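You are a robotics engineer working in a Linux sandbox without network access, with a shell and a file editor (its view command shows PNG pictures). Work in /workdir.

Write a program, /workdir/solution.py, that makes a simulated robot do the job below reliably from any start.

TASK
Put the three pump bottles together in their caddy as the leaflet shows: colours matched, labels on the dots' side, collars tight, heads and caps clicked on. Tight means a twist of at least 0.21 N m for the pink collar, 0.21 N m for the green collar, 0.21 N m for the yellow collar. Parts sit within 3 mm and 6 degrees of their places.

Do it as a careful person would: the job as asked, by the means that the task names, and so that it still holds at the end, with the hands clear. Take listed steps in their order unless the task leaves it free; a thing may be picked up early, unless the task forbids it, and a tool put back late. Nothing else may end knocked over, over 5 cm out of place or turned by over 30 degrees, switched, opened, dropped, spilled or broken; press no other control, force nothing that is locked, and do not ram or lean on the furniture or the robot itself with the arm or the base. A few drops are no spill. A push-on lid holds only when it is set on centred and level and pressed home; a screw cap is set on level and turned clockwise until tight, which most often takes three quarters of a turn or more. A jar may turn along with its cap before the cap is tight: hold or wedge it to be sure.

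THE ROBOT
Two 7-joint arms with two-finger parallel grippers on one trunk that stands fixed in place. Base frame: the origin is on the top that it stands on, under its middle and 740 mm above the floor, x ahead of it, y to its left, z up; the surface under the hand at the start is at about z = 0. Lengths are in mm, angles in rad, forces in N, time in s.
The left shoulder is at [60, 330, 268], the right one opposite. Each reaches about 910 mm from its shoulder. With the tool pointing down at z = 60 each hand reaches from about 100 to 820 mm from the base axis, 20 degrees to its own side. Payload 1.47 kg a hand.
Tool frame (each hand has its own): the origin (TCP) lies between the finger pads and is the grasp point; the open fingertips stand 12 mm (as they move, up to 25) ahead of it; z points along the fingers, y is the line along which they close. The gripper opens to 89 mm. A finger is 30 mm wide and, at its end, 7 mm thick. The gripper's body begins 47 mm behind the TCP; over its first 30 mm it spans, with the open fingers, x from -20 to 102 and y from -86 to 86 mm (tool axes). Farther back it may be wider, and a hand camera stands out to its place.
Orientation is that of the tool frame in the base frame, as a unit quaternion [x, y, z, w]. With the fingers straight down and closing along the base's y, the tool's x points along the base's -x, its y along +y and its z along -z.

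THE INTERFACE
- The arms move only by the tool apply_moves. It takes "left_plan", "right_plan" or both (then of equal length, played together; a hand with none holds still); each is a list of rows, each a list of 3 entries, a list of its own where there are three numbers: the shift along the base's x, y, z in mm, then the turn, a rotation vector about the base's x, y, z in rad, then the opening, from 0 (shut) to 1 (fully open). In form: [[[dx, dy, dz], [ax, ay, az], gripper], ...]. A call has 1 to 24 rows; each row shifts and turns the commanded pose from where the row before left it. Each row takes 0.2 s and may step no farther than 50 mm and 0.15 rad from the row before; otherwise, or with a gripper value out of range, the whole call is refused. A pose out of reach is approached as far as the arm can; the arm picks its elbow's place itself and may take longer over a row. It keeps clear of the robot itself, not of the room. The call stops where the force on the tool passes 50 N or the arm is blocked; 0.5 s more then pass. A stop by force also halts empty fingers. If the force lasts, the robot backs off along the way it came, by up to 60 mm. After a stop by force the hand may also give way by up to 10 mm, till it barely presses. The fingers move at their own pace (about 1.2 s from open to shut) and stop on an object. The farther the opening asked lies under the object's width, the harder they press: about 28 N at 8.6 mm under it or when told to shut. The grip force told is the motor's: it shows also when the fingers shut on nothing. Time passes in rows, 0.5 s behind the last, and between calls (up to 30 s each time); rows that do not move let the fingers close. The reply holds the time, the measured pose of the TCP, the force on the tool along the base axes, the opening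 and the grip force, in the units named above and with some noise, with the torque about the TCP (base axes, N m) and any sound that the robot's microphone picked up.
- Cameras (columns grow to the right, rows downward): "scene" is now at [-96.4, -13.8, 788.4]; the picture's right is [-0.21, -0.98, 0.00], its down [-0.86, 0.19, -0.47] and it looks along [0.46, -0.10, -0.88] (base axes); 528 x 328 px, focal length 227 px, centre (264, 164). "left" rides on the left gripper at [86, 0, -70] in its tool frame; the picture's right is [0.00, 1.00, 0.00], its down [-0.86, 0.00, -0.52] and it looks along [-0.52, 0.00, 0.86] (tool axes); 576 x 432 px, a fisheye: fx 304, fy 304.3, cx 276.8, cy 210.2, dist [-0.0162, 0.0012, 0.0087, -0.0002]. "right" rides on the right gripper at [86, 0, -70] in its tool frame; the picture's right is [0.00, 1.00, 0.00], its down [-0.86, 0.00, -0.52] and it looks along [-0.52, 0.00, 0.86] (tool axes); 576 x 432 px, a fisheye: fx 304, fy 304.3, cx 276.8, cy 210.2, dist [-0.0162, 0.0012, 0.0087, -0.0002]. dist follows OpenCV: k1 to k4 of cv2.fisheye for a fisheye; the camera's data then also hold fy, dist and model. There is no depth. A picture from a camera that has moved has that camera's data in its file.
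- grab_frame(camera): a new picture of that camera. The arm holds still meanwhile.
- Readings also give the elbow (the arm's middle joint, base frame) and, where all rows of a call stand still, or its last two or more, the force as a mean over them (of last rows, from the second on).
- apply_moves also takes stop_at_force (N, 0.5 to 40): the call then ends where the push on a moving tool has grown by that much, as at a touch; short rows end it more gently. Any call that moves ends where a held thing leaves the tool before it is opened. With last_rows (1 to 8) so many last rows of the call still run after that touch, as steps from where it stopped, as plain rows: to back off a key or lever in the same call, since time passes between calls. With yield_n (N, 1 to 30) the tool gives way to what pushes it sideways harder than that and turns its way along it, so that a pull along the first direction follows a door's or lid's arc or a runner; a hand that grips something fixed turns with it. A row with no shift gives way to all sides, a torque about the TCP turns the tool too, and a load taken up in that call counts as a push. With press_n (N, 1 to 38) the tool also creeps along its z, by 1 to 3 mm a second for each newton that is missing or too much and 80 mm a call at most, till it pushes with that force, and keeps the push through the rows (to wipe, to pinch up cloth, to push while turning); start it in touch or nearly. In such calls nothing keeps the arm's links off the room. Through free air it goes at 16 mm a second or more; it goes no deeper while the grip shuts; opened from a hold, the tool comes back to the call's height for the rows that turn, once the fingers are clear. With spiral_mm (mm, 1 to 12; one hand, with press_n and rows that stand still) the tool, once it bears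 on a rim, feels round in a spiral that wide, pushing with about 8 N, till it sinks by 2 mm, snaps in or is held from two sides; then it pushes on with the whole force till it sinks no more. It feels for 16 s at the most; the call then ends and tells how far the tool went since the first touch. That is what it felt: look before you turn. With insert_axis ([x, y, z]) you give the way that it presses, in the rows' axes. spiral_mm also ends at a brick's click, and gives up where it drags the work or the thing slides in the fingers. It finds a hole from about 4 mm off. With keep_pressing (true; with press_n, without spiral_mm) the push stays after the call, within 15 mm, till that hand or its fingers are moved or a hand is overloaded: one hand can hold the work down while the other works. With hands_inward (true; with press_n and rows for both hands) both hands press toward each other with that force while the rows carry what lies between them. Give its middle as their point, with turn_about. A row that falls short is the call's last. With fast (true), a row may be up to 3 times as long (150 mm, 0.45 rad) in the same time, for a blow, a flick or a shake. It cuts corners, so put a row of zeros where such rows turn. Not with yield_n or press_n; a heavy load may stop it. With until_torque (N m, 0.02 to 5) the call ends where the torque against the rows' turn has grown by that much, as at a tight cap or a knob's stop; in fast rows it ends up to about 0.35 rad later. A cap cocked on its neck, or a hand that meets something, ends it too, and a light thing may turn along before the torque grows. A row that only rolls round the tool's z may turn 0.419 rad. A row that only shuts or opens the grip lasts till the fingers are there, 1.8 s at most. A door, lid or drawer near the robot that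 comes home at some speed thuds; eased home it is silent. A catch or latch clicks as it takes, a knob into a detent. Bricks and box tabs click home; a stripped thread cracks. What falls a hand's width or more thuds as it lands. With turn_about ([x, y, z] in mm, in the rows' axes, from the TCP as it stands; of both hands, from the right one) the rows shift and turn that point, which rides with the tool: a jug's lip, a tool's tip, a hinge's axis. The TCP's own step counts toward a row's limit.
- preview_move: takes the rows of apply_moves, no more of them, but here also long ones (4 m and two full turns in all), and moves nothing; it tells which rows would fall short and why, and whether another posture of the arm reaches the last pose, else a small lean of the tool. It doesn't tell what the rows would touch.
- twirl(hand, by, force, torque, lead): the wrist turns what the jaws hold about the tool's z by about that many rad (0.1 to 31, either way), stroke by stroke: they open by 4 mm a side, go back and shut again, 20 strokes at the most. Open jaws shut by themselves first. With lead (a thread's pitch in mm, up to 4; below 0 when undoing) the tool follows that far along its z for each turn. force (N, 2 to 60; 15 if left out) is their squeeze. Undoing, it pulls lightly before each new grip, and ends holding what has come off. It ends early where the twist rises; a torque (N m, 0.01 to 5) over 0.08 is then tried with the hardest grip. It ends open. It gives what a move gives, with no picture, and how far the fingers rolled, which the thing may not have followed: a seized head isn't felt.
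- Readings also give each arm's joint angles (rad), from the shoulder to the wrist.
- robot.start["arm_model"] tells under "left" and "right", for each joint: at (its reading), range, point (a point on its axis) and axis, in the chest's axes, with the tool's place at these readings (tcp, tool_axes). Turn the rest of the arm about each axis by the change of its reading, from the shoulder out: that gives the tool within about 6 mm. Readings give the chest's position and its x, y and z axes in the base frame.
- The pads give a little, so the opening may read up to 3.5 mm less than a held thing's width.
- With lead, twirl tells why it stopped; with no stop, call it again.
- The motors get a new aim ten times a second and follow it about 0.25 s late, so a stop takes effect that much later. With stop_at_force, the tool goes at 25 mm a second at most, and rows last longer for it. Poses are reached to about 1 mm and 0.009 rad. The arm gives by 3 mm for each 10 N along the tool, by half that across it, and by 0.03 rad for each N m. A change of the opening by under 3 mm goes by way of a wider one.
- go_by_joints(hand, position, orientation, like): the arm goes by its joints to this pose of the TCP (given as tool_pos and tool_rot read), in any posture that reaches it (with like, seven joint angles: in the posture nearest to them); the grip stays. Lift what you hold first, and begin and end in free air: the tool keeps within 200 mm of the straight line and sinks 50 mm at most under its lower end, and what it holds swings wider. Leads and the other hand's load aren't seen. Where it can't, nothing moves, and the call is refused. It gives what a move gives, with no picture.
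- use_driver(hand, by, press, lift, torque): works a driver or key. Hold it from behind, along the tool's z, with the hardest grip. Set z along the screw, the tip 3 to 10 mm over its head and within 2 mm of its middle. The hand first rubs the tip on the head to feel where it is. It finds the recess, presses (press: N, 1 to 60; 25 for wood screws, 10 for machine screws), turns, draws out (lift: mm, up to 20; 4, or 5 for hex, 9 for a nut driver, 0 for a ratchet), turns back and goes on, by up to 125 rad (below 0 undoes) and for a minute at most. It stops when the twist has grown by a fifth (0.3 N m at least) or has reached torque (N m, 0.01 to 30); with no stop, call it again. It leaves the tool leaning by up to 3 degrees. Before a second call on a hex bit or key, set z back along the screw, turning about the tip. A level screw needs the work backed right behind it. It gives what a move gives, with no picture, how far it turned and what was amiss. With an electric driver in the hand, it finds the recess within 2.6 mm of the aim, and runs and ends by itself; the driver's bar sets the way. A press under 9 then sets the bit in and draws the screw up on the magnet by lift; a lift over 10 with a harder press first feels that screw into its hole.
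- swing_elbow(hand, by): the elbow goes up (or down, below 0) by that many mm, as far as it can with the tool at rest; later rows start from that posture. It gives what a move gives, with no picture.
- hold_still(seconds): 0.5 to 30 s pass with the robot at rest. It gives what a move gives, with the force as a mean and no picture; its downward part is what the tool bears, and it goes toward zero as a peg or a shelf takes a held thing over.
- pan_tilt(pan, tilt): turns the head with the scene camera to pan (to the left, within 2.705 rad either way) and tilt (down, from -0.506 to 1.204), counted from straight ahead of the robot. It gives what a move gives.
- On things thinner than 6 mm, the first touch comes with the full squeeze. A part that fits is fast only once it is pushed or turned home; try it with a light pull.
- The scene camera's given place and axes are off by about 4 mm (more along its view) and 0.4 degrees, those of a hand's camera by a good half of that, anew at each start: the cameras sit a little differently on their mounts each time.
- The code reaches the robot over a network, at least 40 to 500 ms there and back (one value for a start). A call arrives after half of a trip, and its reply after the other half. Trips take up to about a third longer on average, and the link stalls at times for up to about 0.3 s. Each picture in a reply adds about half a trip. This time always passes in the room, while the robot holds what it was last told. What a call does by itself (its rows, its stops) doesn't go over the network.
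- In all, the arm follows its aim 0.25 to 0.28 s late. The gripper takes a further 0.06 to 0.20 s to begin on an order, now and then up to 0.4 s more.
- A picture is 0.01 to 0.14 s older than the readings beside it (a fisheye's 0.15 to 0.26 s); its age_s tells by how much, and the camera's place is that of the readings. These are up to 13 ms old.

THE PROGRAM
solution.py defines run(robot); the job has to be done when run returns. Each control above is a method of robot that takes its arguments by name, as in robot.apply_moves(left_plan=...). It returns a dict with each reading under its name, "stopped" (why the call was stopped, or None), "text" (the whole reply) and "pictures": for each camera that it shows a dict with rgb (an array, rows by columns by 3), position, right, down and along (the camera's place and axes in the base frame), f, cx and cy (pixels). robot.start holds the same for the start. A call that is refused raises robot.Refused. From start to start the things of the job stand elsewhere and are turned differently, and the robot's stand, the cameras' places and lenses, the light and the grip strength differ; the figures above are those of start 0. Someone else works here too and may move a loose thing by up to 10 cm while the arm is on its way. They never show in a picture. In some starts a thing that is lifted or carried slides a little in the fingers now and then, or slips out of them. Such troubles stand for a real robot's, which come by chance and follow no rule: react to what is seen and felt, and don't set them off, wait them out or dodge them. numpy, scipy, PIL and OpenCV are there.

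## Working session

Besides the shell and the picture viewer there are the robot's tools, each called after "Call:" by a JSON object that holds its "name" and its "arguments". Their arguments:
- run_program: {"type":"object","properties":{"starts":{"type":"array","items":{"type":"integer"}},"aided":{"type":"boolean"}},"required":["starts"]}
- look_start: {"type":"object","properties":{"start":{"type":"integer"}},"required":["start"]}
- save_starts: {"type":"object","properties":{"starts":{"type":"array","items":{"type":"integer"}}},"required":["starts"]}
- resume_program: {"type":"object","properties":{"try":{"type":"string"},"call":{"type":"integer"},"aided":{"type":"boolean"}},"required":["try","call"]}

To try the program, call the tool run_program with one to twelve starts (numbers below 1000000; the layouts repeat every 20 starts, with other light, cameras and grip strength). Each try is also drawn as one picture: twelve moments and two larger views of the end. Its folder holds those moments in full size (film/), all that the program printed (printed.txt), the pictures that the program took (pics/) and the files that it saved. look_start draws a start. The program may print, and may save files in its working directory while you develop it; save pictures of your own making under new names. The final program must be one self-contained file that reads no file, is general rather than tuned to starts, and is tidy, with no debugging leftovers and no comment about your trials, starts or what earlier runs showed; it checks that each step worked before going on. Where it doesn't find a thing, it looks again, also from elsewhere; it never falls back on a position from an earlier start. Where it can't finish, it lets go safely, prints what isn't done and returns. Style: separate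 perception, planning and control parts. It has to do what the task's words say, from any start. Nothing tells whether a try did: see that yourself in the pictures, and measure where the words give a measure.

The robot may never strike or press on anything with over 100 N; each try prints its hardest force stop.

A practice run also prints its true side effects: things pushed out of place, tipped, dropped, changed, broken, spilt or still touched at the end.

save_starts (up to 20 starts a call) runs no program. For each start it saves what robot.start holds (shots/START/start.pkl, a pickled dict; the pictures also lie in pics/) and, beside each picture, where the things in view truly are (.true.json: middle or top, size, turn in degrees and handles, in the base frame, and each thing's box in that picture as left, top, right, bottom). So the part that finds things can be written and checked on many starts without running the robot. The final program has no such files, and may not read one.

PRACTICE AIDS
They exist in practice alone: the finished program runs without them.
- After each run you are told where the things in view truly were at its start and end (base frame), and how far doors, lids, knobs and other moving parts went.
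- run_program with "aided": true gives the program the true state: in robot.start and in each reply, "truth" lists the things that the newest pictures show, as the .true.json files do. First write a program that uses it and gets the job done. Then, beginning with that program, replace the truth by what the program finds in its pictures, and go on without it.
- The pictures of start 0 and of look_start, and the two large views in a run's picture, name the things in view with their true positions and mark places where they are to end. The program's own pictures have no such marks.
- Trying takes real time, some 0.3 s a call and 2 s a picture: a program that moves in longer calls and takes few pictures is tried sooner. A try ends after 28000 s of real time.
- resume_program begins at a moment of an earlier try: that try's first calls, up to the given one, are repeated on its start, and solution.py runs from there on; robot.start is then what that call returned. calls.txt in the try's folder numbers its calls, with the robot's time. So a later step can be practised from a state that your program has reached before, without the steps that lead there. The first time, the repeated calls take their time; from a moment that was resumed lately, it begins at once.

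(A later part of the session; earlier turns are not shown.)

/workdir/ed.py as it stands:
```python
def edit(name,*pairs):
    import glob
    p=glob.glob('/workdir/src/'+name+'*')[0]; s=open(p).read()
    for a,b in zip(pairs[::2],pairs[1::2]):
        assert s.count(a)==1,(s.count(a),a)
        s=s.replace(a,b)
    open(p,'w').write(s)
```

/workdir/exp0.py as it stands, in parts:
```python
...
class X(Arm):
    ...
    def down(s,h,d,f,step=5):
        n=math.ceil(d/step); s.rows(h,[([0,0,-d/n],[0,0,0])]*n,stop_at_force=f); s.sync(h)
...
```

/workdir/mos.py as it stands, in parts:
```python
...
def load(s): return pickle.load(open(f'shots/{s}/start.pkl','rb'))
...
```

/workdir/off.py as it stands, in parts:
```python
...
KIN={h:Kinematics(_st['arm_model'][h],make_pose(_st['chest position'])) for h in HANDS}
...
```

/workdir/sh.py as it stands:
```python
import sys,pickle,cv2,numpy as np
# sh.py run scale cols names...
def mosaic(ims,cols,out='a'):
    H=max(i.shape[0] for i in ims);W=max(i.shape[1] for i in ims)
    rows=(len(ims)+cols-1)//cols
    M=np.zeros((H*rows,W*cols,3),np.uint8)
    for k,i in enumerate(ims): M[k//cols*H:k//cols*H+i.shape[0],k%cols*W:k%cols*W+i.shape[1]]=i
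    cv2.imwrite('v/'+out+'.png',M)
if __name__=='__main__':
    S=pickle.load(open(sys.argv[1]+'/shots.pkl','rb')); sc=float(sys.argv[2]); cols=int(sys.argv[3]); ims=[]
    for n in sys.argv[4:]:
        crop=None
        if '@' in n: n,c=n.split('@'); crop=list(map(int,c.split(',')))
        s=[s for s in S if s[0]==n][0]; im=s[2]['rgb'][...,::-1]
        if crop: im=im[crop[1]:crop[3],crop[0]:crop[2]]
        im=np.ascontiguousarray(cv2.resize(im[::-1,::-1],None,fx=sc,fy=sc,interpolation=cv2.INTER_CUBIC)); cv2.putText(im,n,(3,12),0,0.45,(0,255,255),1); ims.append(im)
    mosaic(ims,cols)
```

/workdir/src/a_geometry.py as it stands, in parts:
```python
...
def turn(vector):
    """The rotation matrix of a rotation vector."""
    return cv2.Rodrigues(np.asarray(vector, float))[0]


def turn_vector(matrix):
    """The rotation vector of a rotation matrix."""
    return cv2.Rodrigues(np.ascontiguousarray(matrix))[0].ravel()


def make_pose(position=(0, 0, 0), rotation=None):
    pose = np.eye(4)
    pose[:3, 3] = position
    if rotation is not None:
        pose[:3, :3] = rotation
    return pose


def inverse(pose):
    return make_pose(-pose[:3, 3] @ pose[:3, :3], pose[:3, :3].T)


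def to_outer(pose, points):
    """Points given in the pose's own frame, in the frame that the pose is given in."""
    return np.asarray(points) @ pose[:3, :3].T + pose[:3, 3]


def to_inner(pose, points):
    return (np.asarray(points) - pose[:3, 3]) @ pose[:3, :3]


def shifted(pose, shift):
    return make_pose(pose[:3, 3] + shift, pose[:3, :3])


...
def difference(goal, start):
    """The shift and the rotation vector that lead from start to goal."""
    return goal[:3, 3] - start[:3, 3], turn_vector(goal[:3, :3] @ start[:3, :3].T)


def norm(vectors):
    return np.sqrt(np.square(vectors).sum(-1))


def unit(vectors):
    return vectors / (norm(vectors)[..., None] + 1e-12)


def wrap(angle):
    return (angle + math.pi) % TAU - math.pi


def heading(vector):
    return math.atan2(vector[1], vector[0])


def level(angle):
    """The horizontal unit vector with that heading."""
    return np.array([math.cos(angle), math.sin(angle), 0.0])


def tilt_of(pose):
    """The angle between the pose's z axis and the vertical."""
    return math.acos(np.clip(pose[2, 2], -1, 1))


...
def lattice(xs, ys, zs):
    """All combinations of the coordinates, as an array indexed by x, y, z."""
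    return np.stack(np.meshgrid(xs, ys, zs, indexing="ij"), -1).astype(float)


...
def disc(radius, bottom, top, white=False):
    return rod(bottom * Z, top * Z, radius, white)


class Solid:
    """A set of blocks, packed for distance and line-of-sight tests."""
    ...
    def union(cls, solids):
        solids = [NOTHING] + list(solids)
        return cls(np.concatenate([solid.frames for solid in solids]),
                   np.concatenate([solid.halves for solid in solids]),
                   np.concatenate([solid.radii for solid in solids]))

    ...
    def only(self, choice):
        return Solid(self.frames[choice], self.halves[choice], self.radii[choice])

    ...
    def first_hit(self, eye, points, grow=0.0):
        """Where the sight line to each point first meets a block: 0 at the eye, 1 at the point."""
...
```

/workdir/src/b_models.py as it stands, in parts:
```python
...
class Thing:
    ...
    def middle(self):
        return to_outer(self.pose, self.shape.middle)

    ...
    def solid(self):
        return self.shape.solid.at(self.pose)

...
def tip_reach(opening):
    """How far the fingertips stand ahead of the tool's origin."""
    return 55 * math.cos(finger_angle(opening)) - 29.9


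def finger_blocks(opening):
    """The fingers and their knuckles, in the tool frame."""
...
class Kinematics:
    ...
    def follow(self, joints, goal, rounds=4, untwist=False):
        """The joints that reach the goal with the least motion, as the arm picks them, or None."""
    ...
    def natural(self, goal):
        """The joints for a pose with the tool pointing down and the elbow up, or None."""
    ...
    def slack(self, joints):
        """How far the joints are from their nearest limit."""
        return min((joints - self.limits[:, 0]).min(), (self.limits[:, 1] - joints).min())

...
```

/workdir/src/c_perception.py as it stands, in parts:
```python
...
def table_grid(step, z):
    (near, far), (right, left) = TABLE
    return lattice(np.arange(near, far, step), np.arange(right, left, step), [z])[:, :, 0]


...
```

```bash
cd /workdir && cat > src/d_planning.py <<'E'


# ======================================================================================
# Planning
# ======================================================================================

HIGH = 345.0  # at this height a hand passes over everything on the table
STRIDE, TURN_STRIDE = 36.0, 0.13
FAR = 25.0  # gaps beyond this are not told apart
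TRAVEL_GAP, TIGHT_GAP = 14.0, 2.0

# Where a part is held: a height on its axis, how far the fingertips reach past that point,
# the width there, and the stretch of the axis along which the pads may bear.
Grip = namedtuple("Grip", "height depth width stretch")
GRIPS = {"bottle": Grip(62, 10, 46.0, (5, 80)), "pump": Grip(10, 6, 13.0, (3, 17)),
         "collar": Grip(9, 6, 31.0, (0, 18)), "head": Grip(7.5, 4, 17.0, (0, 15)),
         "cap": Grip(46, 9, 38.7, (8, 64))}
# How far above its seat a part is clear of what it goes into or onto.
ENTRY_HEIGHTS = {"bottle": 35.0, "pump": 104.0, "collar": 46.0, "head": 11.5, "cap": 62.5}
# Leans from which a squat part, let go on its rim, settles upright.
SETTLING_LEANS = {"collar": (0.25, 0.5), "head": (0.2, 0.4)}

# hold is the part's pose in the tool frame; attitude is the tool's rotation for setting the part
# down on the table, or None if it goes straight into the set.
Grasp = namedtuple("Grasp", "hold width opening attitude")
Route = namedtuple("Route", "poses joints")
Delivery = namedtuple("Delivery", "route goal")


def pointing_down(position, looking):
    """The tool's pose with the fingers down and its camera looking along that heading."""
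    return make_pose(position, turn(Z * looking) @ np.diag([-1.0, 1, -1]))


def backed_off(tool, distance):
    return shifted(tool, -tool[:3, 2] * distance)


def tool_tilt(rotation):
    return math.acos(np.clip(-rotation[2, 2], -1, 1))


def standoff(part, grasp):
    """How far the open hand must be drawn back from the grasp to be clear of the part."""
    return max(40.0, 40 - to_outer(grasp.hold, part.shape.vertices)[:, 2].min())


def lift_height(part):
    hanging = part.kind == "pump" and tilt_of(part.pose) < 0.5
    return ENTRY_HEIGHTS["pump"] + 12 if hanging else 50.0 if part.middle[2] > 55 else 35.0


def sweep(start, goal, spin=None, base=None):
    """Poses from start to goal, turning by spin about the vertical, along an arc if a base is given."""
    if spin is None:
        spin = wrap(heading(goal[:3, 1]) - heading(start[:3, 1]))
    rest = turn_vector((turn(Z * spin) @ start[:3, :3]).T @ goal[:3, :3])
    first, last = start[:3, 3], goal[:3, 3]
    count = math.ceil(max(norm(last - first) * (1 if base is None else 1.25) / STRIDE,
                          (abs(spin) + norm(rest)) / TURN_STRIDE, 1e-6))
    poses = []
    for share in np.arange(1, count + 1) / count:
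        position = first + share * (last - first)
        if base is not None:
            radius = np.interp(share, [0, 1], [norm((end - base)[:2]) for end in (first, last)])
            bearing = np.interp(share, [0, 1], [heading(end - base) for end in (first, last)])
            position = base + radius * level(bearing) + position[2] * Z
        poses.append(make_pose(position, turn(Z * spin * share) @ start[:3, :3] @ turn(rest * share)))
    return poses


def best_first(candidates, surcharge):
    """Yields (cost, item) candidates by rising cost plus surcharge, which is worked out only as needed.

    The surcharge function gives an extra cost with the item to yield, or None to reject it.
    """
    waiting = []
    for index, (cost, item) in enumerate(sorted(candidates, key=lambda candidate: candidate[0])):
        while waiting and waiting[0][0] <= cost:
            yield heapq.heappop(waiting)[2]
        verdict = surcharge(item)
        if verdict is not None:
            heapq.heappush(waiting, (cost + verdict[0], index, verdict[1]))
    while waiting:
        yield heapq.heappop(waiting)[2]


def crowding_cost(gap):
    return 12 / gap ** 1.5 - 12 / FAR ** 1.5


class Body:
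    """A hand with its opening and its load, in the tool frame."""

    def __init__(self, opening, part=None, hold=None):
        self.solid, self.probes = self.bare(round(min(opening, FULL_OPENING)))
        if part is not None:
            self.solid = Solid.union([self.solid, part.shape.solid.at(hold)])
            self.probes = np.vstack([self.probes, to_outer(hold, part.shape.vertices)])
        self.low, self.high = self.probes.min(0) - FAR, self.probes.max(0) + FAR

    @staticmethod
    @functools.lru_cache(maxsize=None)
    def bare(opening):
        blocks = finger_blocks(opening) + HAND_BODY + HAND_CAMERA
        return Solid.of(blocks), np.vstack([block.corners for block in blocks])

    def distance(self, tool, points):
        local = to_inner(tool, points)
        return self.solid.distance(local[((local > self.low) & (local < self.high)).all(1)]).min(initial=FAR)


class Workspace:
    """What one arm has to keep clear of, and the routes that do so."""

    def __init__(self, scene, arm, other_arm, without=()):
        self.arm = arm
        cloud = np.vstack([thing.cloud for thing in scene.things(without)])
        self.cloud = cloud[np.argsort(cloud[:, 2])]
        self.boards = Solid.union(board.solid for board in scene.boards)
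        self.board_rims = np.vstack([np.zeros((0, 3))] + [
            board.cloud[board.shape.solid.distance(board.shape.cloud * [1, 1, 0] + Z * 4) > -0.5]
            for board in scene.boards])
        self.robot = Solid.union([other_arm, Solid.of(arm.blocks(arm.zero)).only([0, -1])])
        self.tall = Solid.union([other_arm] + [thing.solid for thing in scene.things()
                                               if thing.kind in ("leaflet", "post")])

    def gap(self, tool, body):
        """The hand's distance from everything. Table and boards are known best, so they count triple."""
        probes = to_outer(tool, body.probes)
        low, high = probes.min(0) - FAR, probes.max(0) + FAR
        cloud = self.cloud[np.searchsorted(self.cloud[:, 2], low[2]):]
        cloud = cloud[(cloud[:, 0] > low[0]) & (cloud[:, 0] < high[0])
                      & (cloud[:, 1] > low[1]) & (cloud[:, 1] < high[1])]
        gap = min(body.distance(tool, cloud), 3 * probes[:, 2].min())
        near = self.robot.only(norm(self.robot.frames[:, :3, 3] - tool[:3, 3]) < norm(self.robot.halves) + 290)
        gap = min(gap, near.distance(probes).min() - 8)
        if probes[:, 2].min() < BOARD_HEIGHT + FAR / 3:
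            gap = min(gap, 3 * self.boards.distance(probes).min(), 3 * body.distance(tool, self.board_rims))
        return gap

    def arm_is_clear(self, joints, tool, body):
        if joints is None or self.arm.slack(joints) < 0.06 or abs(joints[5]) < 0.12 or joints[3] < 0.55:
            return False
        spine = self.arm.spine(joints)
        points = np.vstack([np.linspace(start, end, 7) for start, end in zip(spine[1:], spine[2:])])
        room = self.arm.LINK_RADIUS + 8
        if self.tall.distance(points).min() < room or body.distance(tool, points[:7]) < 0:
            return False
        low = points[points[:, 2] < 160 + room]
        return all(point[2] > room + BOARD_HEIGHT and norm(self.cloud - point).min() > room for point in low)

    def trace(self, joints, poses, body, gap):
        """The joints after the poses, or None if the arm cannot pass them with that gap."""
        for pose in poses:
            joints = self.arm.follow(joints, pose)
            if not self.arm_is_clear(joints, pose, body) or self.gap(pose, body) < gap:
                return None
        return joints

    def route(self, joints, start, goal, body):
        """A straight move if that is clear, else the lowest clear way up, across and down."""
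        spin = wrap(heading(goal[:3, 1]) - heading(start[:3, 1]))
        swing = heading(goal[:3, 3] - self.arm.base) - heading(start[:3, 3] - self.arm.base)
        spin += TAU * round((joints[6] + swing - spin) / TAU)
        end_gap = min(self.gap(start, body), self.gap(goal, body))
        if norm(goal[:3, 3] - start[:3, 3]) < 130 or start[2, 3] > goal[2, 3] + 60:
            poses = sweep(start, goal, spin)
            end = self.trace(joints, poses, body, np.clip(end_gap - 1, 0.5, TRAVEL_GAP))
            if end is not None:
                return Route(poses, end)
        lowest = max(start[2, 3], goal[2, 3])
        heights = np.arange(lowest, 430, 28.0)
        if start[2, 3] > goal[2, 3] + 60:
            heights = np.append(heights, np.arange(lowest - 40, goal[2, 3] + 30, -40.0))
        for height, base in itertools.product(heights, (None, self.arm.base)):
            over_start, over_goal = (shifted(end, Z * (height - end[2, 3])) for end in (start, goal))
            legs = [sweep(start, over_start), sweep(over_start, over_goal, spin, base), sweep(over_goal, goal)]
            if any(self.gap(pose, body) < TRAVEL_GAP for pose in legs[1][::-3] + [over_start]):
                continue
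            end = joints
            for leg, gap in zip(legs, (min(end_gap - 1, TIGHT_GAP), TRAVEL_GAP, min(end_gap - 1, 8))):
                end = end if end is None else self.trace(end, leg, body, gap)
            if end is not None:
                return Route(sum(legs, []), end)
        return None

    def entry(self, goal):
        """The pose high over the table from which the hand comes down to the goal."""
        outward = (backed_off(goal, 120)[:3, 3] - self.arm.base) * [1, 1, 0]
        position = self.arm.base + unit(outward) * np.clip(norm(outward), 210, 540) + Z * HIGH
        return pointing_down(position, heading(goal[:3, 1]) - math.pi / 2)

    def route_from_entry(self, goal, body):
        entry = self.entry(goal)
        joints = self.arm.natural(entry)
        if joints is None or self.gap(entry, body) < TRAVEL_GAP:
            return None
        if not self.arm_is_clear(self.arm.follow(joints, goal, 12), goal, body):
            return None
        return self.route(joints, entry, goal, body)


def grasp_frames(part):
    """Tool rotations in the part's frame that close across it or along it, with their pitch from its top."""
    rotation = part.pose[:3, :3]
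    first = 0.0 if part.kind == "bottle" or tilt_of(part.pose) < 0.1 else heading(rotation[2]) + math.pi / 2
    closings = [level(first + angle) for angle in circle(4 if part.kind == "bottle" else 24)]
    for closing in closings + [Z, -Z] * (part.kind in SETTLING_LEANS):
        if abs(rotation[2] @ closing) > 0.45:
            continue
        approach = -Z if closing[2] == 0 else unit(-rotation[2] * [1, 1, 0])
        for pitch in np.radians(np.arange(-180, 180, 7.5)):
            z_axis = turn(closing * pitch) @ approach
            frame = np.column_stack([np.cross(closing, z_axis), closing, z_axis])
            if tool_tilt(rotation @ frame) < 1.1:
                yield frame, pitch if closing[2] == 0 else None


def release_attitudes(part, frame, pitch):
    """The ways to end a grasp, as (cost, tool rotation); the rotation is None for the way into the set."""
    tilt = tilt_of(part.pose)
    if pitch is None:
        return [(22.0, part.pose[:3, :3] @ frame)] * (abs(tilt - math.pi / 2) < 0.2)
    if part.kind == "pump":
        return [(3 * abs(pitch), None)] * (abs(pitch) < 1.6)
    ends = [(6 * abs(pitch), None)] * (abs(pitch) < (0.55 if part.kind == "bottle" and tilt < 0.3 else 0.01))
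    leans = [(8.0, 0.0)]
    if tilt > 0.9:
        leans += [(8 + 3 * lean, lean) for lean in SETTLING_LEANS.get(part.kind, ())] + [(20.0, math.pi / 2)]
    for cost, lean in leans:
        attitude = frame @ turn(Y * -math.copysign(lean, pitch))
        if tool_tilt(attitude) < 1.1:
            ends.append((cost + 2 * tool_tilt(attitude) ** 2, attitude))
    return ends


def grasp_candidates(part):
    """All (cost, Grasp) by which the pads bear well on the part without touching what it rests on."""
    grip, shape = GRIPS[part.kind], part.shape
    floor = to_outer(part.pose, shape.vertices)[:, 2].min()
    axis = np.outer(np.arange(*grip.stretch) + 0.5, Z)
    for frame, pitch in grasp_frames(part):
        width = grip.width if pitch is not None else 2 * shape.blocks[0].half[2]
        tip = tip_reach(width)
        corners = lattice([-15, 15], [-width / 2 - 9, width / 2 + 9], [tip]).reshape(-1, 3)
        cost = 2 * tool_tilt(part.pose[:3, :3] @ frame) ** 2
        if part.kind in ("bottle", "head"):
            cost += (0.6 if part.kind == "bottle" else 0) * abs(frame[0, 1])
            cost += (1.0 if part.kind == "head" else 0) * frame[1, 1] ** 2
        ends = release_attitudes(part, frame, pitch)
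        if part.kind == "head" and abs(frame[1, 1]) > 0.55:
            ends = [end for end in ends if end[1] is not None]
        square_on = pitch is not None and abs(pitch) < 0.01
        for end_cost, attitude in ends:
            options = []
            for aside, less in itertools.product((0,) if square_on else (0, -8, 8), (0, 1.5, 3, 4.5, 6, 8, 11)):
                tool = make_pose(grip.height * Z - frame @ [aside, 0, tip - grip.depth + less], frame)
                hold = inverse(tool)
                on_pad = to_outer(hold, axis)
                contact = ((abs(on_pad[:, 0]) < 14) & (on_pad[:, 2] < tip) & (on_pad[:, 2] > tip - 37)).sum()
                if pitch is None:
                    contact = 2 * (grip.depth - less) + 8
                if contact < 6 or to_outer(part.pose @ tool, corners)[:, 2].min() < floor + 1:
                    continue
                if attitude is not None:
                    bottom = (to_outer(hold, shape.vertices) @ attitude[2]).min()
                    if (corners @ attitude[2]).min() < bottom + 1:
                        continue
                options.append((cost + end_cost + 20 / contact + 0.1 * less + 0.03 * abs(aside),
                                Grasp(hold, width, None, attitude)))
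            yield from sorted(options, key=lambda option: option[0])[:4]


class Planner:
    """Chooses looks, grasps and routes from what the scene believes."""

    def __init__(self, scene, arms):
        self.scene, self.arms = scene, arms
        self.parks = {hand: pointing_down(arm.base + [240, 0.7 * arm.base[1], HIGH], math.copysign(2.4, arm.base[1]))
                      for hand, arm in arms.items()}
        self.parked = {hand: Solid.union([Solid.of(arm.blocks(arm.natural(self.parks[hand]))),
                                          Body(FULL_OPENING).solid.at(self.parks[hand])])
                       for hand, arm in arms.items()}
        self.failures = []

    def workspace(self, hand, without=()):
        other = HANDS[1 - HANDS.index(hand)]
        return Workspace(self.scene, self.arms[hand], self.parked[other], without)

    def hands_for(self, place):
        """The hands, the better placed one first."""
        return sorted(HANDS, key=lambda hand: norm((place - self.arms[hand].base)[:2]))

    def survey_poses(self, hand):
        """Poses from which one hand's camera sees its half of the table from all sides."""
        side = math.copysign(1, self.arms[hand].base[1])
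        stops = [(250, 120, -0.1), (430, 100, 0.1), (330, 160, 1.2), (520, 330, 2.2), (400, 490, 1.9),
                 (210, 540, 3.3), (230, 130, 3.3), (420, 330, -1.57)]
        return [pointing_down((x, side * y, HIGH), side * looking) for x, y, looking in stops]

    def looks(self, hand, place, distances, heading_cost, lowest=0.0):
        """Yields lists of poses, best first, that show the place from those horizontal distances."""
        space, body = self.workspace(hand), Body(FULL_OPENING)
        things = [thing for thing in self.scene.things() if thing.solid.distance(place[None])[0] > 0]
        blockers = Solid.union([space.robot] + [thing.solid for thing in things])
        lowest = max(lowest, place[2] + 95, 150)
        options = [(heading_cost(looking) + (height - lowest) / 70 + extra / 50, (looking, height, extra))
                   for looking in circle(16) for height in np.arange(lowest, HIGH + 1, 35) for extra in (0, 50, 100)]

        def check(option):
            looking, height, extra = option
            poses = [pointing_down(place * [1, 1, 0] + (CAMERA_MOUNT[0, 3] - distance - extra) * level(looking)
                                   + Z * height, looking) for distance in distances]
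            for pose in poses:
                eye = (pose @ CAMERA_MOUNT)[:3, 3]
                if (not 175 < norm((pose[:3, 3] - space.arm.base)[:2]) < 690
                        or norm((eye - place)[:2]) > 1.2 * (eye - place)[2]
                        or blockers.first_hit(eye, place[None], 6)[0] < 0.97 or space.gap(pose, body) < 18):
                    return None
            route = space.route_from_entry(poses[0], body)
            if route and space.trace(route.joints, sweep(poses[0], poses[-1]), body, TRAVEL_GAP) is not None:
                return 0, poses
            return None

        return best_first(options, check)

    def free_spots(self, part, count=5):
        """Flat, open places within reach of both hands, as (cost, point on the surface)."""
        grid = table_grid(20, 0).reshape(-1, 3)
        (near, far), (right, left) = TABLE
        reaches = np.array([norm(grid - arm.base) for arm in self.arms.values()])
        grid = grid[(reaches.min(0) > 215) & (reaches.min(0) < 520) & (grid[:, 0] > near + 110)
                    & (grid[:, 0] < far - 100) & (grid[:, 1] > right + 100) & (grid[:, 1] < left - 100)]
        tall = Solid.union(thing.solid for thing in self.scene.things([part]))
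        boards = Solid.union(board.solid for board in self.scene.boards)
        edge = Solid(boards.frames, boards.halves + Z * 200, boards.radii).distance(grid)
        room = np.min([tall.distance(grid + Z * height) for height in (12, 60, 112)], 0)
        reach = np.max([norm(grid - arm.base) for arm in self.arms.values()], 0)
        costs = (norm((grid - part.middle)[:, :2]) / 250 + np.maximum(110 - room, 0) / 15
                 + np.maximum(reach - 620, 0) / 60 + 2 * ((edge > 0) & (edge < 50)))
        spots = []
        for index in np.argsort(costs):
            point = grid[index] + Z * BOARD_HEIGHT * (edge[index] < 0)
            if (abs(edge[index]) > 32 and room[index] > 40 and len(spots) < count
                    and all(norm(point - other) > 70 for _, other in spots)):
                spots.append((costs[index], point))
        return spots

    def goals(self, part, grasp, spots, tool):
        """The part's possible end poses with this grasp, as (cost, pose)."""
        if grasp.attitude is None:
            seat = self.scene.seat(part)
            poses = [(0, seat @ make_pose(rotation=turn(Z * spin)))
                     for spin in circle(1 if part.kind in ("bottle", "head") else 16)]
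        else:
            poses = []
            for (cost, spot), spin in itertools.product(spots, circle(12)):
                rotation = turn(Z * spin) @ grasp.attitude @ grasp.hold[:3, :3]
                bottom = (part.shape.vertices @ rotation[2]).min()
                poses.append((cost, make_pose(spot - rotation @ part.shape.middle * [1, 1, 0] - Z * bottom, rotation)))
        return [(cost + 0.25 * abs(wrap(heading(pose[:3, :3] @ grasp.hold[1, :3]) - heading(tool[:3, 1]))), pose)
                for cost, pose in poses]

    def delivery(self, space, joints, tool, part, grasp, spots=None):
        """The best way to carry the held part to over its seat, or to over a free spot."""
        carrying, open_hand = Body(grasp.width, part, grasp.hold), Body(grasp.width + 10)
        if spots is None and grasp.attitude is not None:
            spots = self.free_spots(part)

        def check(goal):
            end = goal @ inverse(grasp.hold)
            if norm((end[:3, 3] - space.arm.base)[:2]) > 720:
                return None
            gap = min(space.gap(pose, open_hand) for pose in (end, backed_off(end, 45)))
            return (crowding_cost(gap), goal) if gap > TIGHT_GAP else None

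        for goal in itertools.islice(best_first(self.goals(part, grasp, spots, tool), check), 10):
            end = goal @ inverse(grasp.hold)
            over = shifted(end, Z * (ENTRY_HEIGHTS[part.kind] + 16 if grasp.attitude is None else 35))
            rest = sweep(over, end) + sweep(end, backed_off(end, standoff(part, grasp)))
            if space.route_from_entry(end, open_hand) is None:
                continue
            route = space.route(joints, tool, over, carrying)
            if route and space.trace(route.joints, rest, open_hand, 1) is not None:
                return Delivery(route, goal)
        return None

    def grasp(self, part):
        """The best hand and grasp for the next move of the part, or None."""
        spaces = {hand: self.workspace(hand, [part]) for hand in self.hands_for(part.middle)}
        nearest = next(iter(spaces.values()))
        spots = self.free_spots(part)
        cloud = part.shape.cloud[::2]
        bulk = cloud[part.shape.solid.only([0]).distance(cloud) < 0.1] if part.kind == "head" else cloud

        def check(grasp):
            tool = part.pose @ inverse(grasp.hold)
            if Body(grasp.width).distance(inverse(grasp.hold), bulk) < -1.2:
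                return None
            reach = abs(to_outer(grasp.hold, cloud)[:, 1]).max() if part.kind == "head" else grasp.width / 2
            verdicts = []
            for play in (7, 3.5):
                body = Body(2 * (reach + play))
                gap = nearest.gap(tool, body)
                if gap > TIGHT_GAP:
                    gap = min([gap] + [nearest.gap(backed_off(tool, back), body) for back in (25, 55)])
                if gap > TIGHT_GAP:
                    verdicts.append((crowding_cost(gap) + 3 / play, grasp._replace(opening=2 * (reach + play))))
                if gap > 8:
                    break
            if not verdicts:
                return None
            cost, grasp = min(verdicts, key=lambda verdict: verdict[0])
            return cost + 4 * sum(self.alike(tool, failed) for _, failed in self.failures), grasp

        for grasp in itertools.islice(best_first(grasp_candidates(part), check), 150):
            for hand, space in spaces.items():
                if self.can_transfer(hand, space, part, grasp, spots):
                    return hand, grasp
        return None

    @staticmethod
    def alike(first, second):
        shift, rotation = difference(first, second)
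        return norm(shift) < 15 and norm(rotation) < 0.25

    def can_transfer(self, hand, space, part, grasp, spots):
        tool = part.pose @ inverse(grasp.hold)
        hover, lifted = backed_off(tool, standoff(part, grasp)), shifted(tool, Z * lift_height(part))
        body = Body(grasp.opening)
        if norm((tool[:3, 3] - space.arm.base)[:2]) > 720:
            return False
        route = space.route_from_entry(hover, body)
        if route is None:
            return False
        joints = space.trace(route.joints, sweep(hover, tool) + sweep(tool, lifted), body, 1)
        return joints is not None and self.delivery(space, joints, lifted, part, grasp, spots) is not None
E
python3 - <<'E'
from ed import edit
edit('a_',"import itertools","import heapq\nimport itertools")
edit('b_',"disc(3.0, 17, 29, white=True)","disc(2.85, 17, 29, white=True)","disc(8.45, 0, 15)","disc(8.5, 0, 15)")
E
cat > t4.py <<'E'
from off import *
for s in map(int,sys.argv[1:]):
    sc=pickle.load(open(f'/tmp/sc{s}.pkl','rb')); 
    for p in sc.parts.values():
        p.shape=SHAPES[p.kind]
        if tilt_of(p.pose)<.3 and tilt_of(p.pose)>0.001: 
            m=p.middle; p.pose=make_pose([m[0],m[1],min((0,8,116),key=lambda z:abs(z-p.pose[2,3]))],turn(Z*heading(p.pose[:3,0])))
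    pl=Planner(sc,KIN); out=[]; t0=time.time()
    for k in STEPS:
        for c in COLOURS:
            p=sc.parts[k,c]
            for step in range(3):
                t=time.time(); L=next(pl.looks(pl.hands_for(p.middle)[0],p.middle,(25,105),lambda a:0),None); t1=time.time(); r=pl.grasp(p); dt=time.time()-t1
                if r is None: out.append(f'{p.name}: NONE {dt:.0f}s'); break
                h,g=r; tool=p.pose@inverse(g.hold); sp=pl.workspace(h,[p]); gap=sp.gap(tool,Body(g.opening))
                if L is None or g.attitude is not None or gap<5 or dt>2 or tool_tilt(tool)>.05 or t1-t>1: out.append(f'{p.name} {h[0]} tilt{np.degrees(tool_tilt(tool)):.0f}>{"seat" if g.attitude is None else round(np.degrees(tool_tilt(g.attitude)))} gap{gap:.1f} op{g.opening:.0f} {dt:.1f}s look {L and int(L[0][2,3])} {t1-t:.1f}s')
                if g.attitude is None: break
                q=sp.route_from_entry(backed_off(tool,standoff(p,g)),Body(g.opening)).joints; lifted=shifted(tool,Z*lift_height(p)); q=sp.trace(q,sweep(backed_off(tool,standoff(p,g)),tool)+sweep(tool,lifted),Body(g.opening),1)
                p.pose=pl.delivery(sp,q,lifted,p,g).goal
                if tilt_of(p.pose)<.7: p.pose=make_pose([*p.middle[:2],0 if p.cloud[:,2].min()<4 else 8],turn(Z*heading(p.pose[:3,0])))
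            p.pose=sc.seat(p); p.seated=True
    print(s,f'{time.time()-t0:.0f}s',*out,sep='\n    ',flush=True)
E
(python3 t4.py 100 101 103 104 105 106 > /tmp/o1 2>&1 &  python3 t4.py 110 111 112 113 117 119 > /tmp/o2 2>&1; wait); cat /tmp/o1 /tmp/o2
```

```text
Traceback (most recent call last):
  File "/workdir/t4.py", line 13, in <module>
    t=time.time(); L=next(pl.looks(pl.hands_for(p.middle)[0],p.middle,(25,105),lambda a:0),None); t1=time.time(); r=pl.grasp(p); dt=time.time()-t1
                                                                                                                    ~~~~~~~~^^^
  File "<string>", line 1487, in grasp
  File "<string>", line 1148, in best_first
  File "<string>", line 1321, in grasp_candidates
  File "<string>", line 1297, in release_attitudes
TypeError: can't multiply sequence by non-int of type 'numpy.bool'
Traceback (most recent call last):
  File "/workdir/t4.py", line 13, in <module>
    t=time.time(); L=next(pl.looks(pl.hands_for(p.middle)[0],p.middle,(25,105),lambda a:0),None); t1=time.time(); r=pl.grasp(p); dt=time.time()-t1
                                                                                                                    ~~~~~~~~^^^
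  File "<string>", line 1487, in grasp
  File "<string>", line 1148, in best_first
  File "<string>", line 1321, in grasp_candidates
  File "<string>", line 1297, in release_attitudes
TypeError: can't multiply sequence by non-int of type 'numpy.bool'
```

```bash
cd /workdir && ls && wc -l src/* && cat src/a_geometry.py
```

```text
all2.sh
cs.py
ed.py
exp0.py
g0.py
geo_fit.py
k.py
kin0.py
lib0.py
m.py
mos.py
off.py
pics
runs
sh.py
shots
solution.py
src
start0
t1.py
t2.py
t3.py
t4.py
tr.py
v
  228 src/a_geometry.py
  211 src/b_models.py
  631 src/c_perception.py
  438 src/d_planning.py
 1508 total
"""Puts three pump bottles together in their caddy.

The file has six parts: geometry, models, perception, planning, control and the job.
Lengths are in mm, angles in rad, forces in N. A pose is a 4 x 4 matrix in the base frame.
"""
import functools
import heapq
import itertools
import math
from collections import namedtuple

import cv2
import numpy as np
from scipy import ndimage
from scipy.spatial.transform import Rotation

# ======================================================================================
# Geometry
# ======================================================================================

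X, Y, Z = np.eye(3)
TAU = 2 * math.pi


def turn(vector):
    """The rotation matrix of a rotation vector."""
    return cv2.Rodrigues(np.asarray(vector, float))[0]


def turn_vector(matrix):
    """The rotation vector of a rotation matrix."""
    return cv2.Rodrigues(np.ascontiguousarray(matrix))[0].ravel()


def make_pose(position=(0, 0, 0), rotation=None):
    pose = np.eye(4)
    pose[:3, 3] = position
    if rotation is not None:
        pose[:3, :3] = rotation
    return pose


def inverse(pose):
    return make_pose(-pose[:3, 3] @ pose[:3, :3], pose[:3, :3].T)


def to_outer(pose, points):
    """Points given in the pose's own frame, in the frame that the pose is given in."""
    return np.asarray(points) @ pose[:3, :3].T + pose[:3, 3]


def to_inner(pose, points):
    return (np.asarray(points) - pose[:3, 3]) @ pose[:3, :3]


def shifted(pose, shift):
    return make_pose(pose[:3, 3] + shift, pose[:3, :3])


def turned(pose, vector, pivot):
    """The pose turned by a rotation vector about a point."""
    rotation = turn(vector)
    return make_pose(pivot + rotation @ (pose[:3, 3] - pivot), rotation @ pose[:3, :3])


def difference(goal, start):
    """The shift and the rotation vector that lead from start to goal."""
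    return goal[:3, 3] - start[:3, 3], turn_vector(goal[:3, :3] @ start[:3, :3].T)


def norm(vectors):
    return np.sqrt(np.square(vectors).sum(-1))


def unit(vectors):
    return vectors / (norm(vectors)[..., None] + 1e-12)


def wrap(angle):
    return (angle + math.pi) % TAU - math.pi


def heading(vector):
    return math.atan2(vector[1], vector[0])


def level(angle):
    """The horizontal unit vector with that heading."""
    return np.array([math.cos(angle), math.sin(angle), 0.0])


def tilt_of(pose):
    """The angle between the pose's z axis and the vertical."""
    return math.acos(np.clip(pose[2, 2], -1, 1))


def circle(count):
    return np.arange(count) * TAU / count


def ring(radius, z, count=16):
    return np.array([radius * level(angle) + z * Z for angle in circle(count)])


def lattice(xs, ys, zs):
    """All combinations of the coordinates, as an array indexed by x, y, z."""
    return np.stack(np.meshgrid(xs, ys, zs, indexing="ij"), -1).astype(float)


def axes_along(z_axis):
    """A rotation matrix whose z axis points along the vector."""
    z_axis = unit(z_axis)
    x_axis = unit(np.cross(Y if abs(z_axis[1]) < 0.9 else X, z_axis))
    return np.column_stack([x_axis, np.cross(z_axis, x_axis), z_axis])


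class Block:
    """A prism with rounded upright edges: a box, a cylinder or anything between."""

    def __init__(self, frame, half, radius=0.0, white=False):
        self.frame, self.half, self.radius, self.white = frame, np.array(half, float), radius, white

    def corners(self):
        return self.vertices(4)

    def section(self, per_corner=7):
        """The corners of the cross-section, in order."""
        corners = []
        for quarter, signs in enumerate([(1, 1), (-1, 1), (-1, -1), (1, -1)]):
            for angle in (quarter + np.linspace(0, 1, per_corner if self.radius else 1)) * TAU / 4:
                corners.append(signs * (self.half[:2] - self.radius) + self.radius * level(angle)[:2])
        return np.array(corners)

    def vertices(self, per_corner=7):
        section = self.section(per_corner)
        ends = [np.column_stack([section, np.full(len(section), z)]) for z in (-self.half[2], self.half[2])]
        return to_outer(self.frame, np.vstack(ends))

    def surface(self, spacing):
        """Points that cover the block's faces and edges."""
        steps = [np.linspace(-half, half, math.ceil(2 * half / spacing) + 1) for half in self.half]
        points = lattice(*steps).reshape(-1, 3)
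        points = points[(abs(points) >= self.half - 1e-6).any(1)]
        if self.radius:
            core = np.clip(points[:, :2], self.radius - self.half[:2], self.half[:2] - self.radius)
            out = points[:, :2] - core
            points[:, :2] = core + out * np.minimum(1, self.radius / (norm(out) + 1e-9))[:, None]
        return to_outer(self.frame, points)


def box(xs, ys, zs, radius=0.0, frame=np.eye(4)):
    low, high = np.sort([xs, ys, zs], axis=1).T
    return Block(frame @ make_pose((low + high) / 2), (high - low) / 2, radius)


def rod(start, end, radius, white=False):
    start, end = np.array(start, float), np.array(end, float)
    frame = make_pose((start + end) / 2, axes_along(end - start))
    return Block(frame, (radius, radius, norm(end - start) / 2), radius, white)


def disc(radius, bottom, top, white=False):
    return rod(bottom * Z, top * Z, radius, white)


class Solid:
    """A set of blocks, packed for distance and line-of-sight tests."""

    SLABS = np.array([level(angle) for angle in circle(12)[:6]] + [Z])

    def __init__(self, frames, halves, radii):
        self.frames, self.halves, self.radii = frames, halves, radii

    @classmethod
    def of(cls, blocks):
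        return cls(np.array([block.frame for block in blocks]).reshape(-1, 4, 4),
                   np.array([block.half for block in blocks]).reshape(-1, 3),
                   np.array([block.radius for block in blocks], float))

    @classmethod
    def union(cls, solids):
        solids = [NOTHING] + list(solids)
        return cls(np.concatenate([solid.frames for solid in solids]),
                   np.concatenate([solid.halves for solid in solids]),
                   np.concatenate([solid.radii for solid in solids]))

    def at(self, pose):
        return Solid(pose @ self.frames, self.halves, self.radii)

    def only(self, choice):
        return Solid(self.frames[choice], self.halves[choice], self.radii[choice])

    def distance(self, points):
        """The signed distance of each point from the nearest block."""
        if not len(self.radii):
            return np.full(len(points), np.inf)
        out = abs((points - self.frames[:, None, :3, 3]) @ self.frames[:, :3, :3]) - self.halves[:, None]
        radii = self.radii[:, None]
        x, y, z = out[..., 0] + radii, out[..., 1] + radii, out[..., 2]
        side = np.hypot(np.maximum(x, 0), np.maximum(y, 0)) + np.minimum(np.maximum(x, y), 0) - radii
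        return (np.hypot(np.maximum(side, 0), np.maximum(z, 0)) + np.minimum(np.maximum(side, z), 0)).min(0)

    def first_hit(self, eye, points, grow=0.0):
        """Where the sight line to each point first meets a block: 0 at the eye, 1 at the point."""
        rays = points - eye
        misses = np.full(len(points), np.inf)
        if not len(points) or not len(self.radii):
            return misses
        middle = unit(rays.mean(0))
        spread = math.acos(np.clip((unit(rays) @ middle).min(), -1, 1))
        towards = self.frames[:, :3, 3] - eye
        sizes = (norm(self.halves) + abs(grow)) / norm(towards)
        sizes = np.where(sizes < 1, np.arcsin(np.minimum(sizes, 1)), math.pi)
        near = self.only(np.arccos(np.clip(unit(towards) @ middle, -1, 1)) < spread + sizes)
        if not len(near.radii):
            return misses
        rounding = near.radii[:, None] * [1, 1, 0]
        extents = (near.halves - rounding) @ abs(self.SLABS.T) + near.radii[:, None] * (1 - self.SLABS[:, 2])
        normals = near.frames[:, :3, :3] @ self.SLABS.T
        offsets = (near.frames[:, None, :3, 3] - eye) @ normals
        rates = 1 / (rays @ normals + 1e-9)
        middles, spans = offsets * rates, (extents[:, None] + grow) * abs(rates)
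        enter, leave = (middles - spans).max(2), (middles + spans).min(2)
        return np.where((enter < leave) & (leave > 0), enter, np.inf).min(0)


NOTHING = Solid.of([])
```

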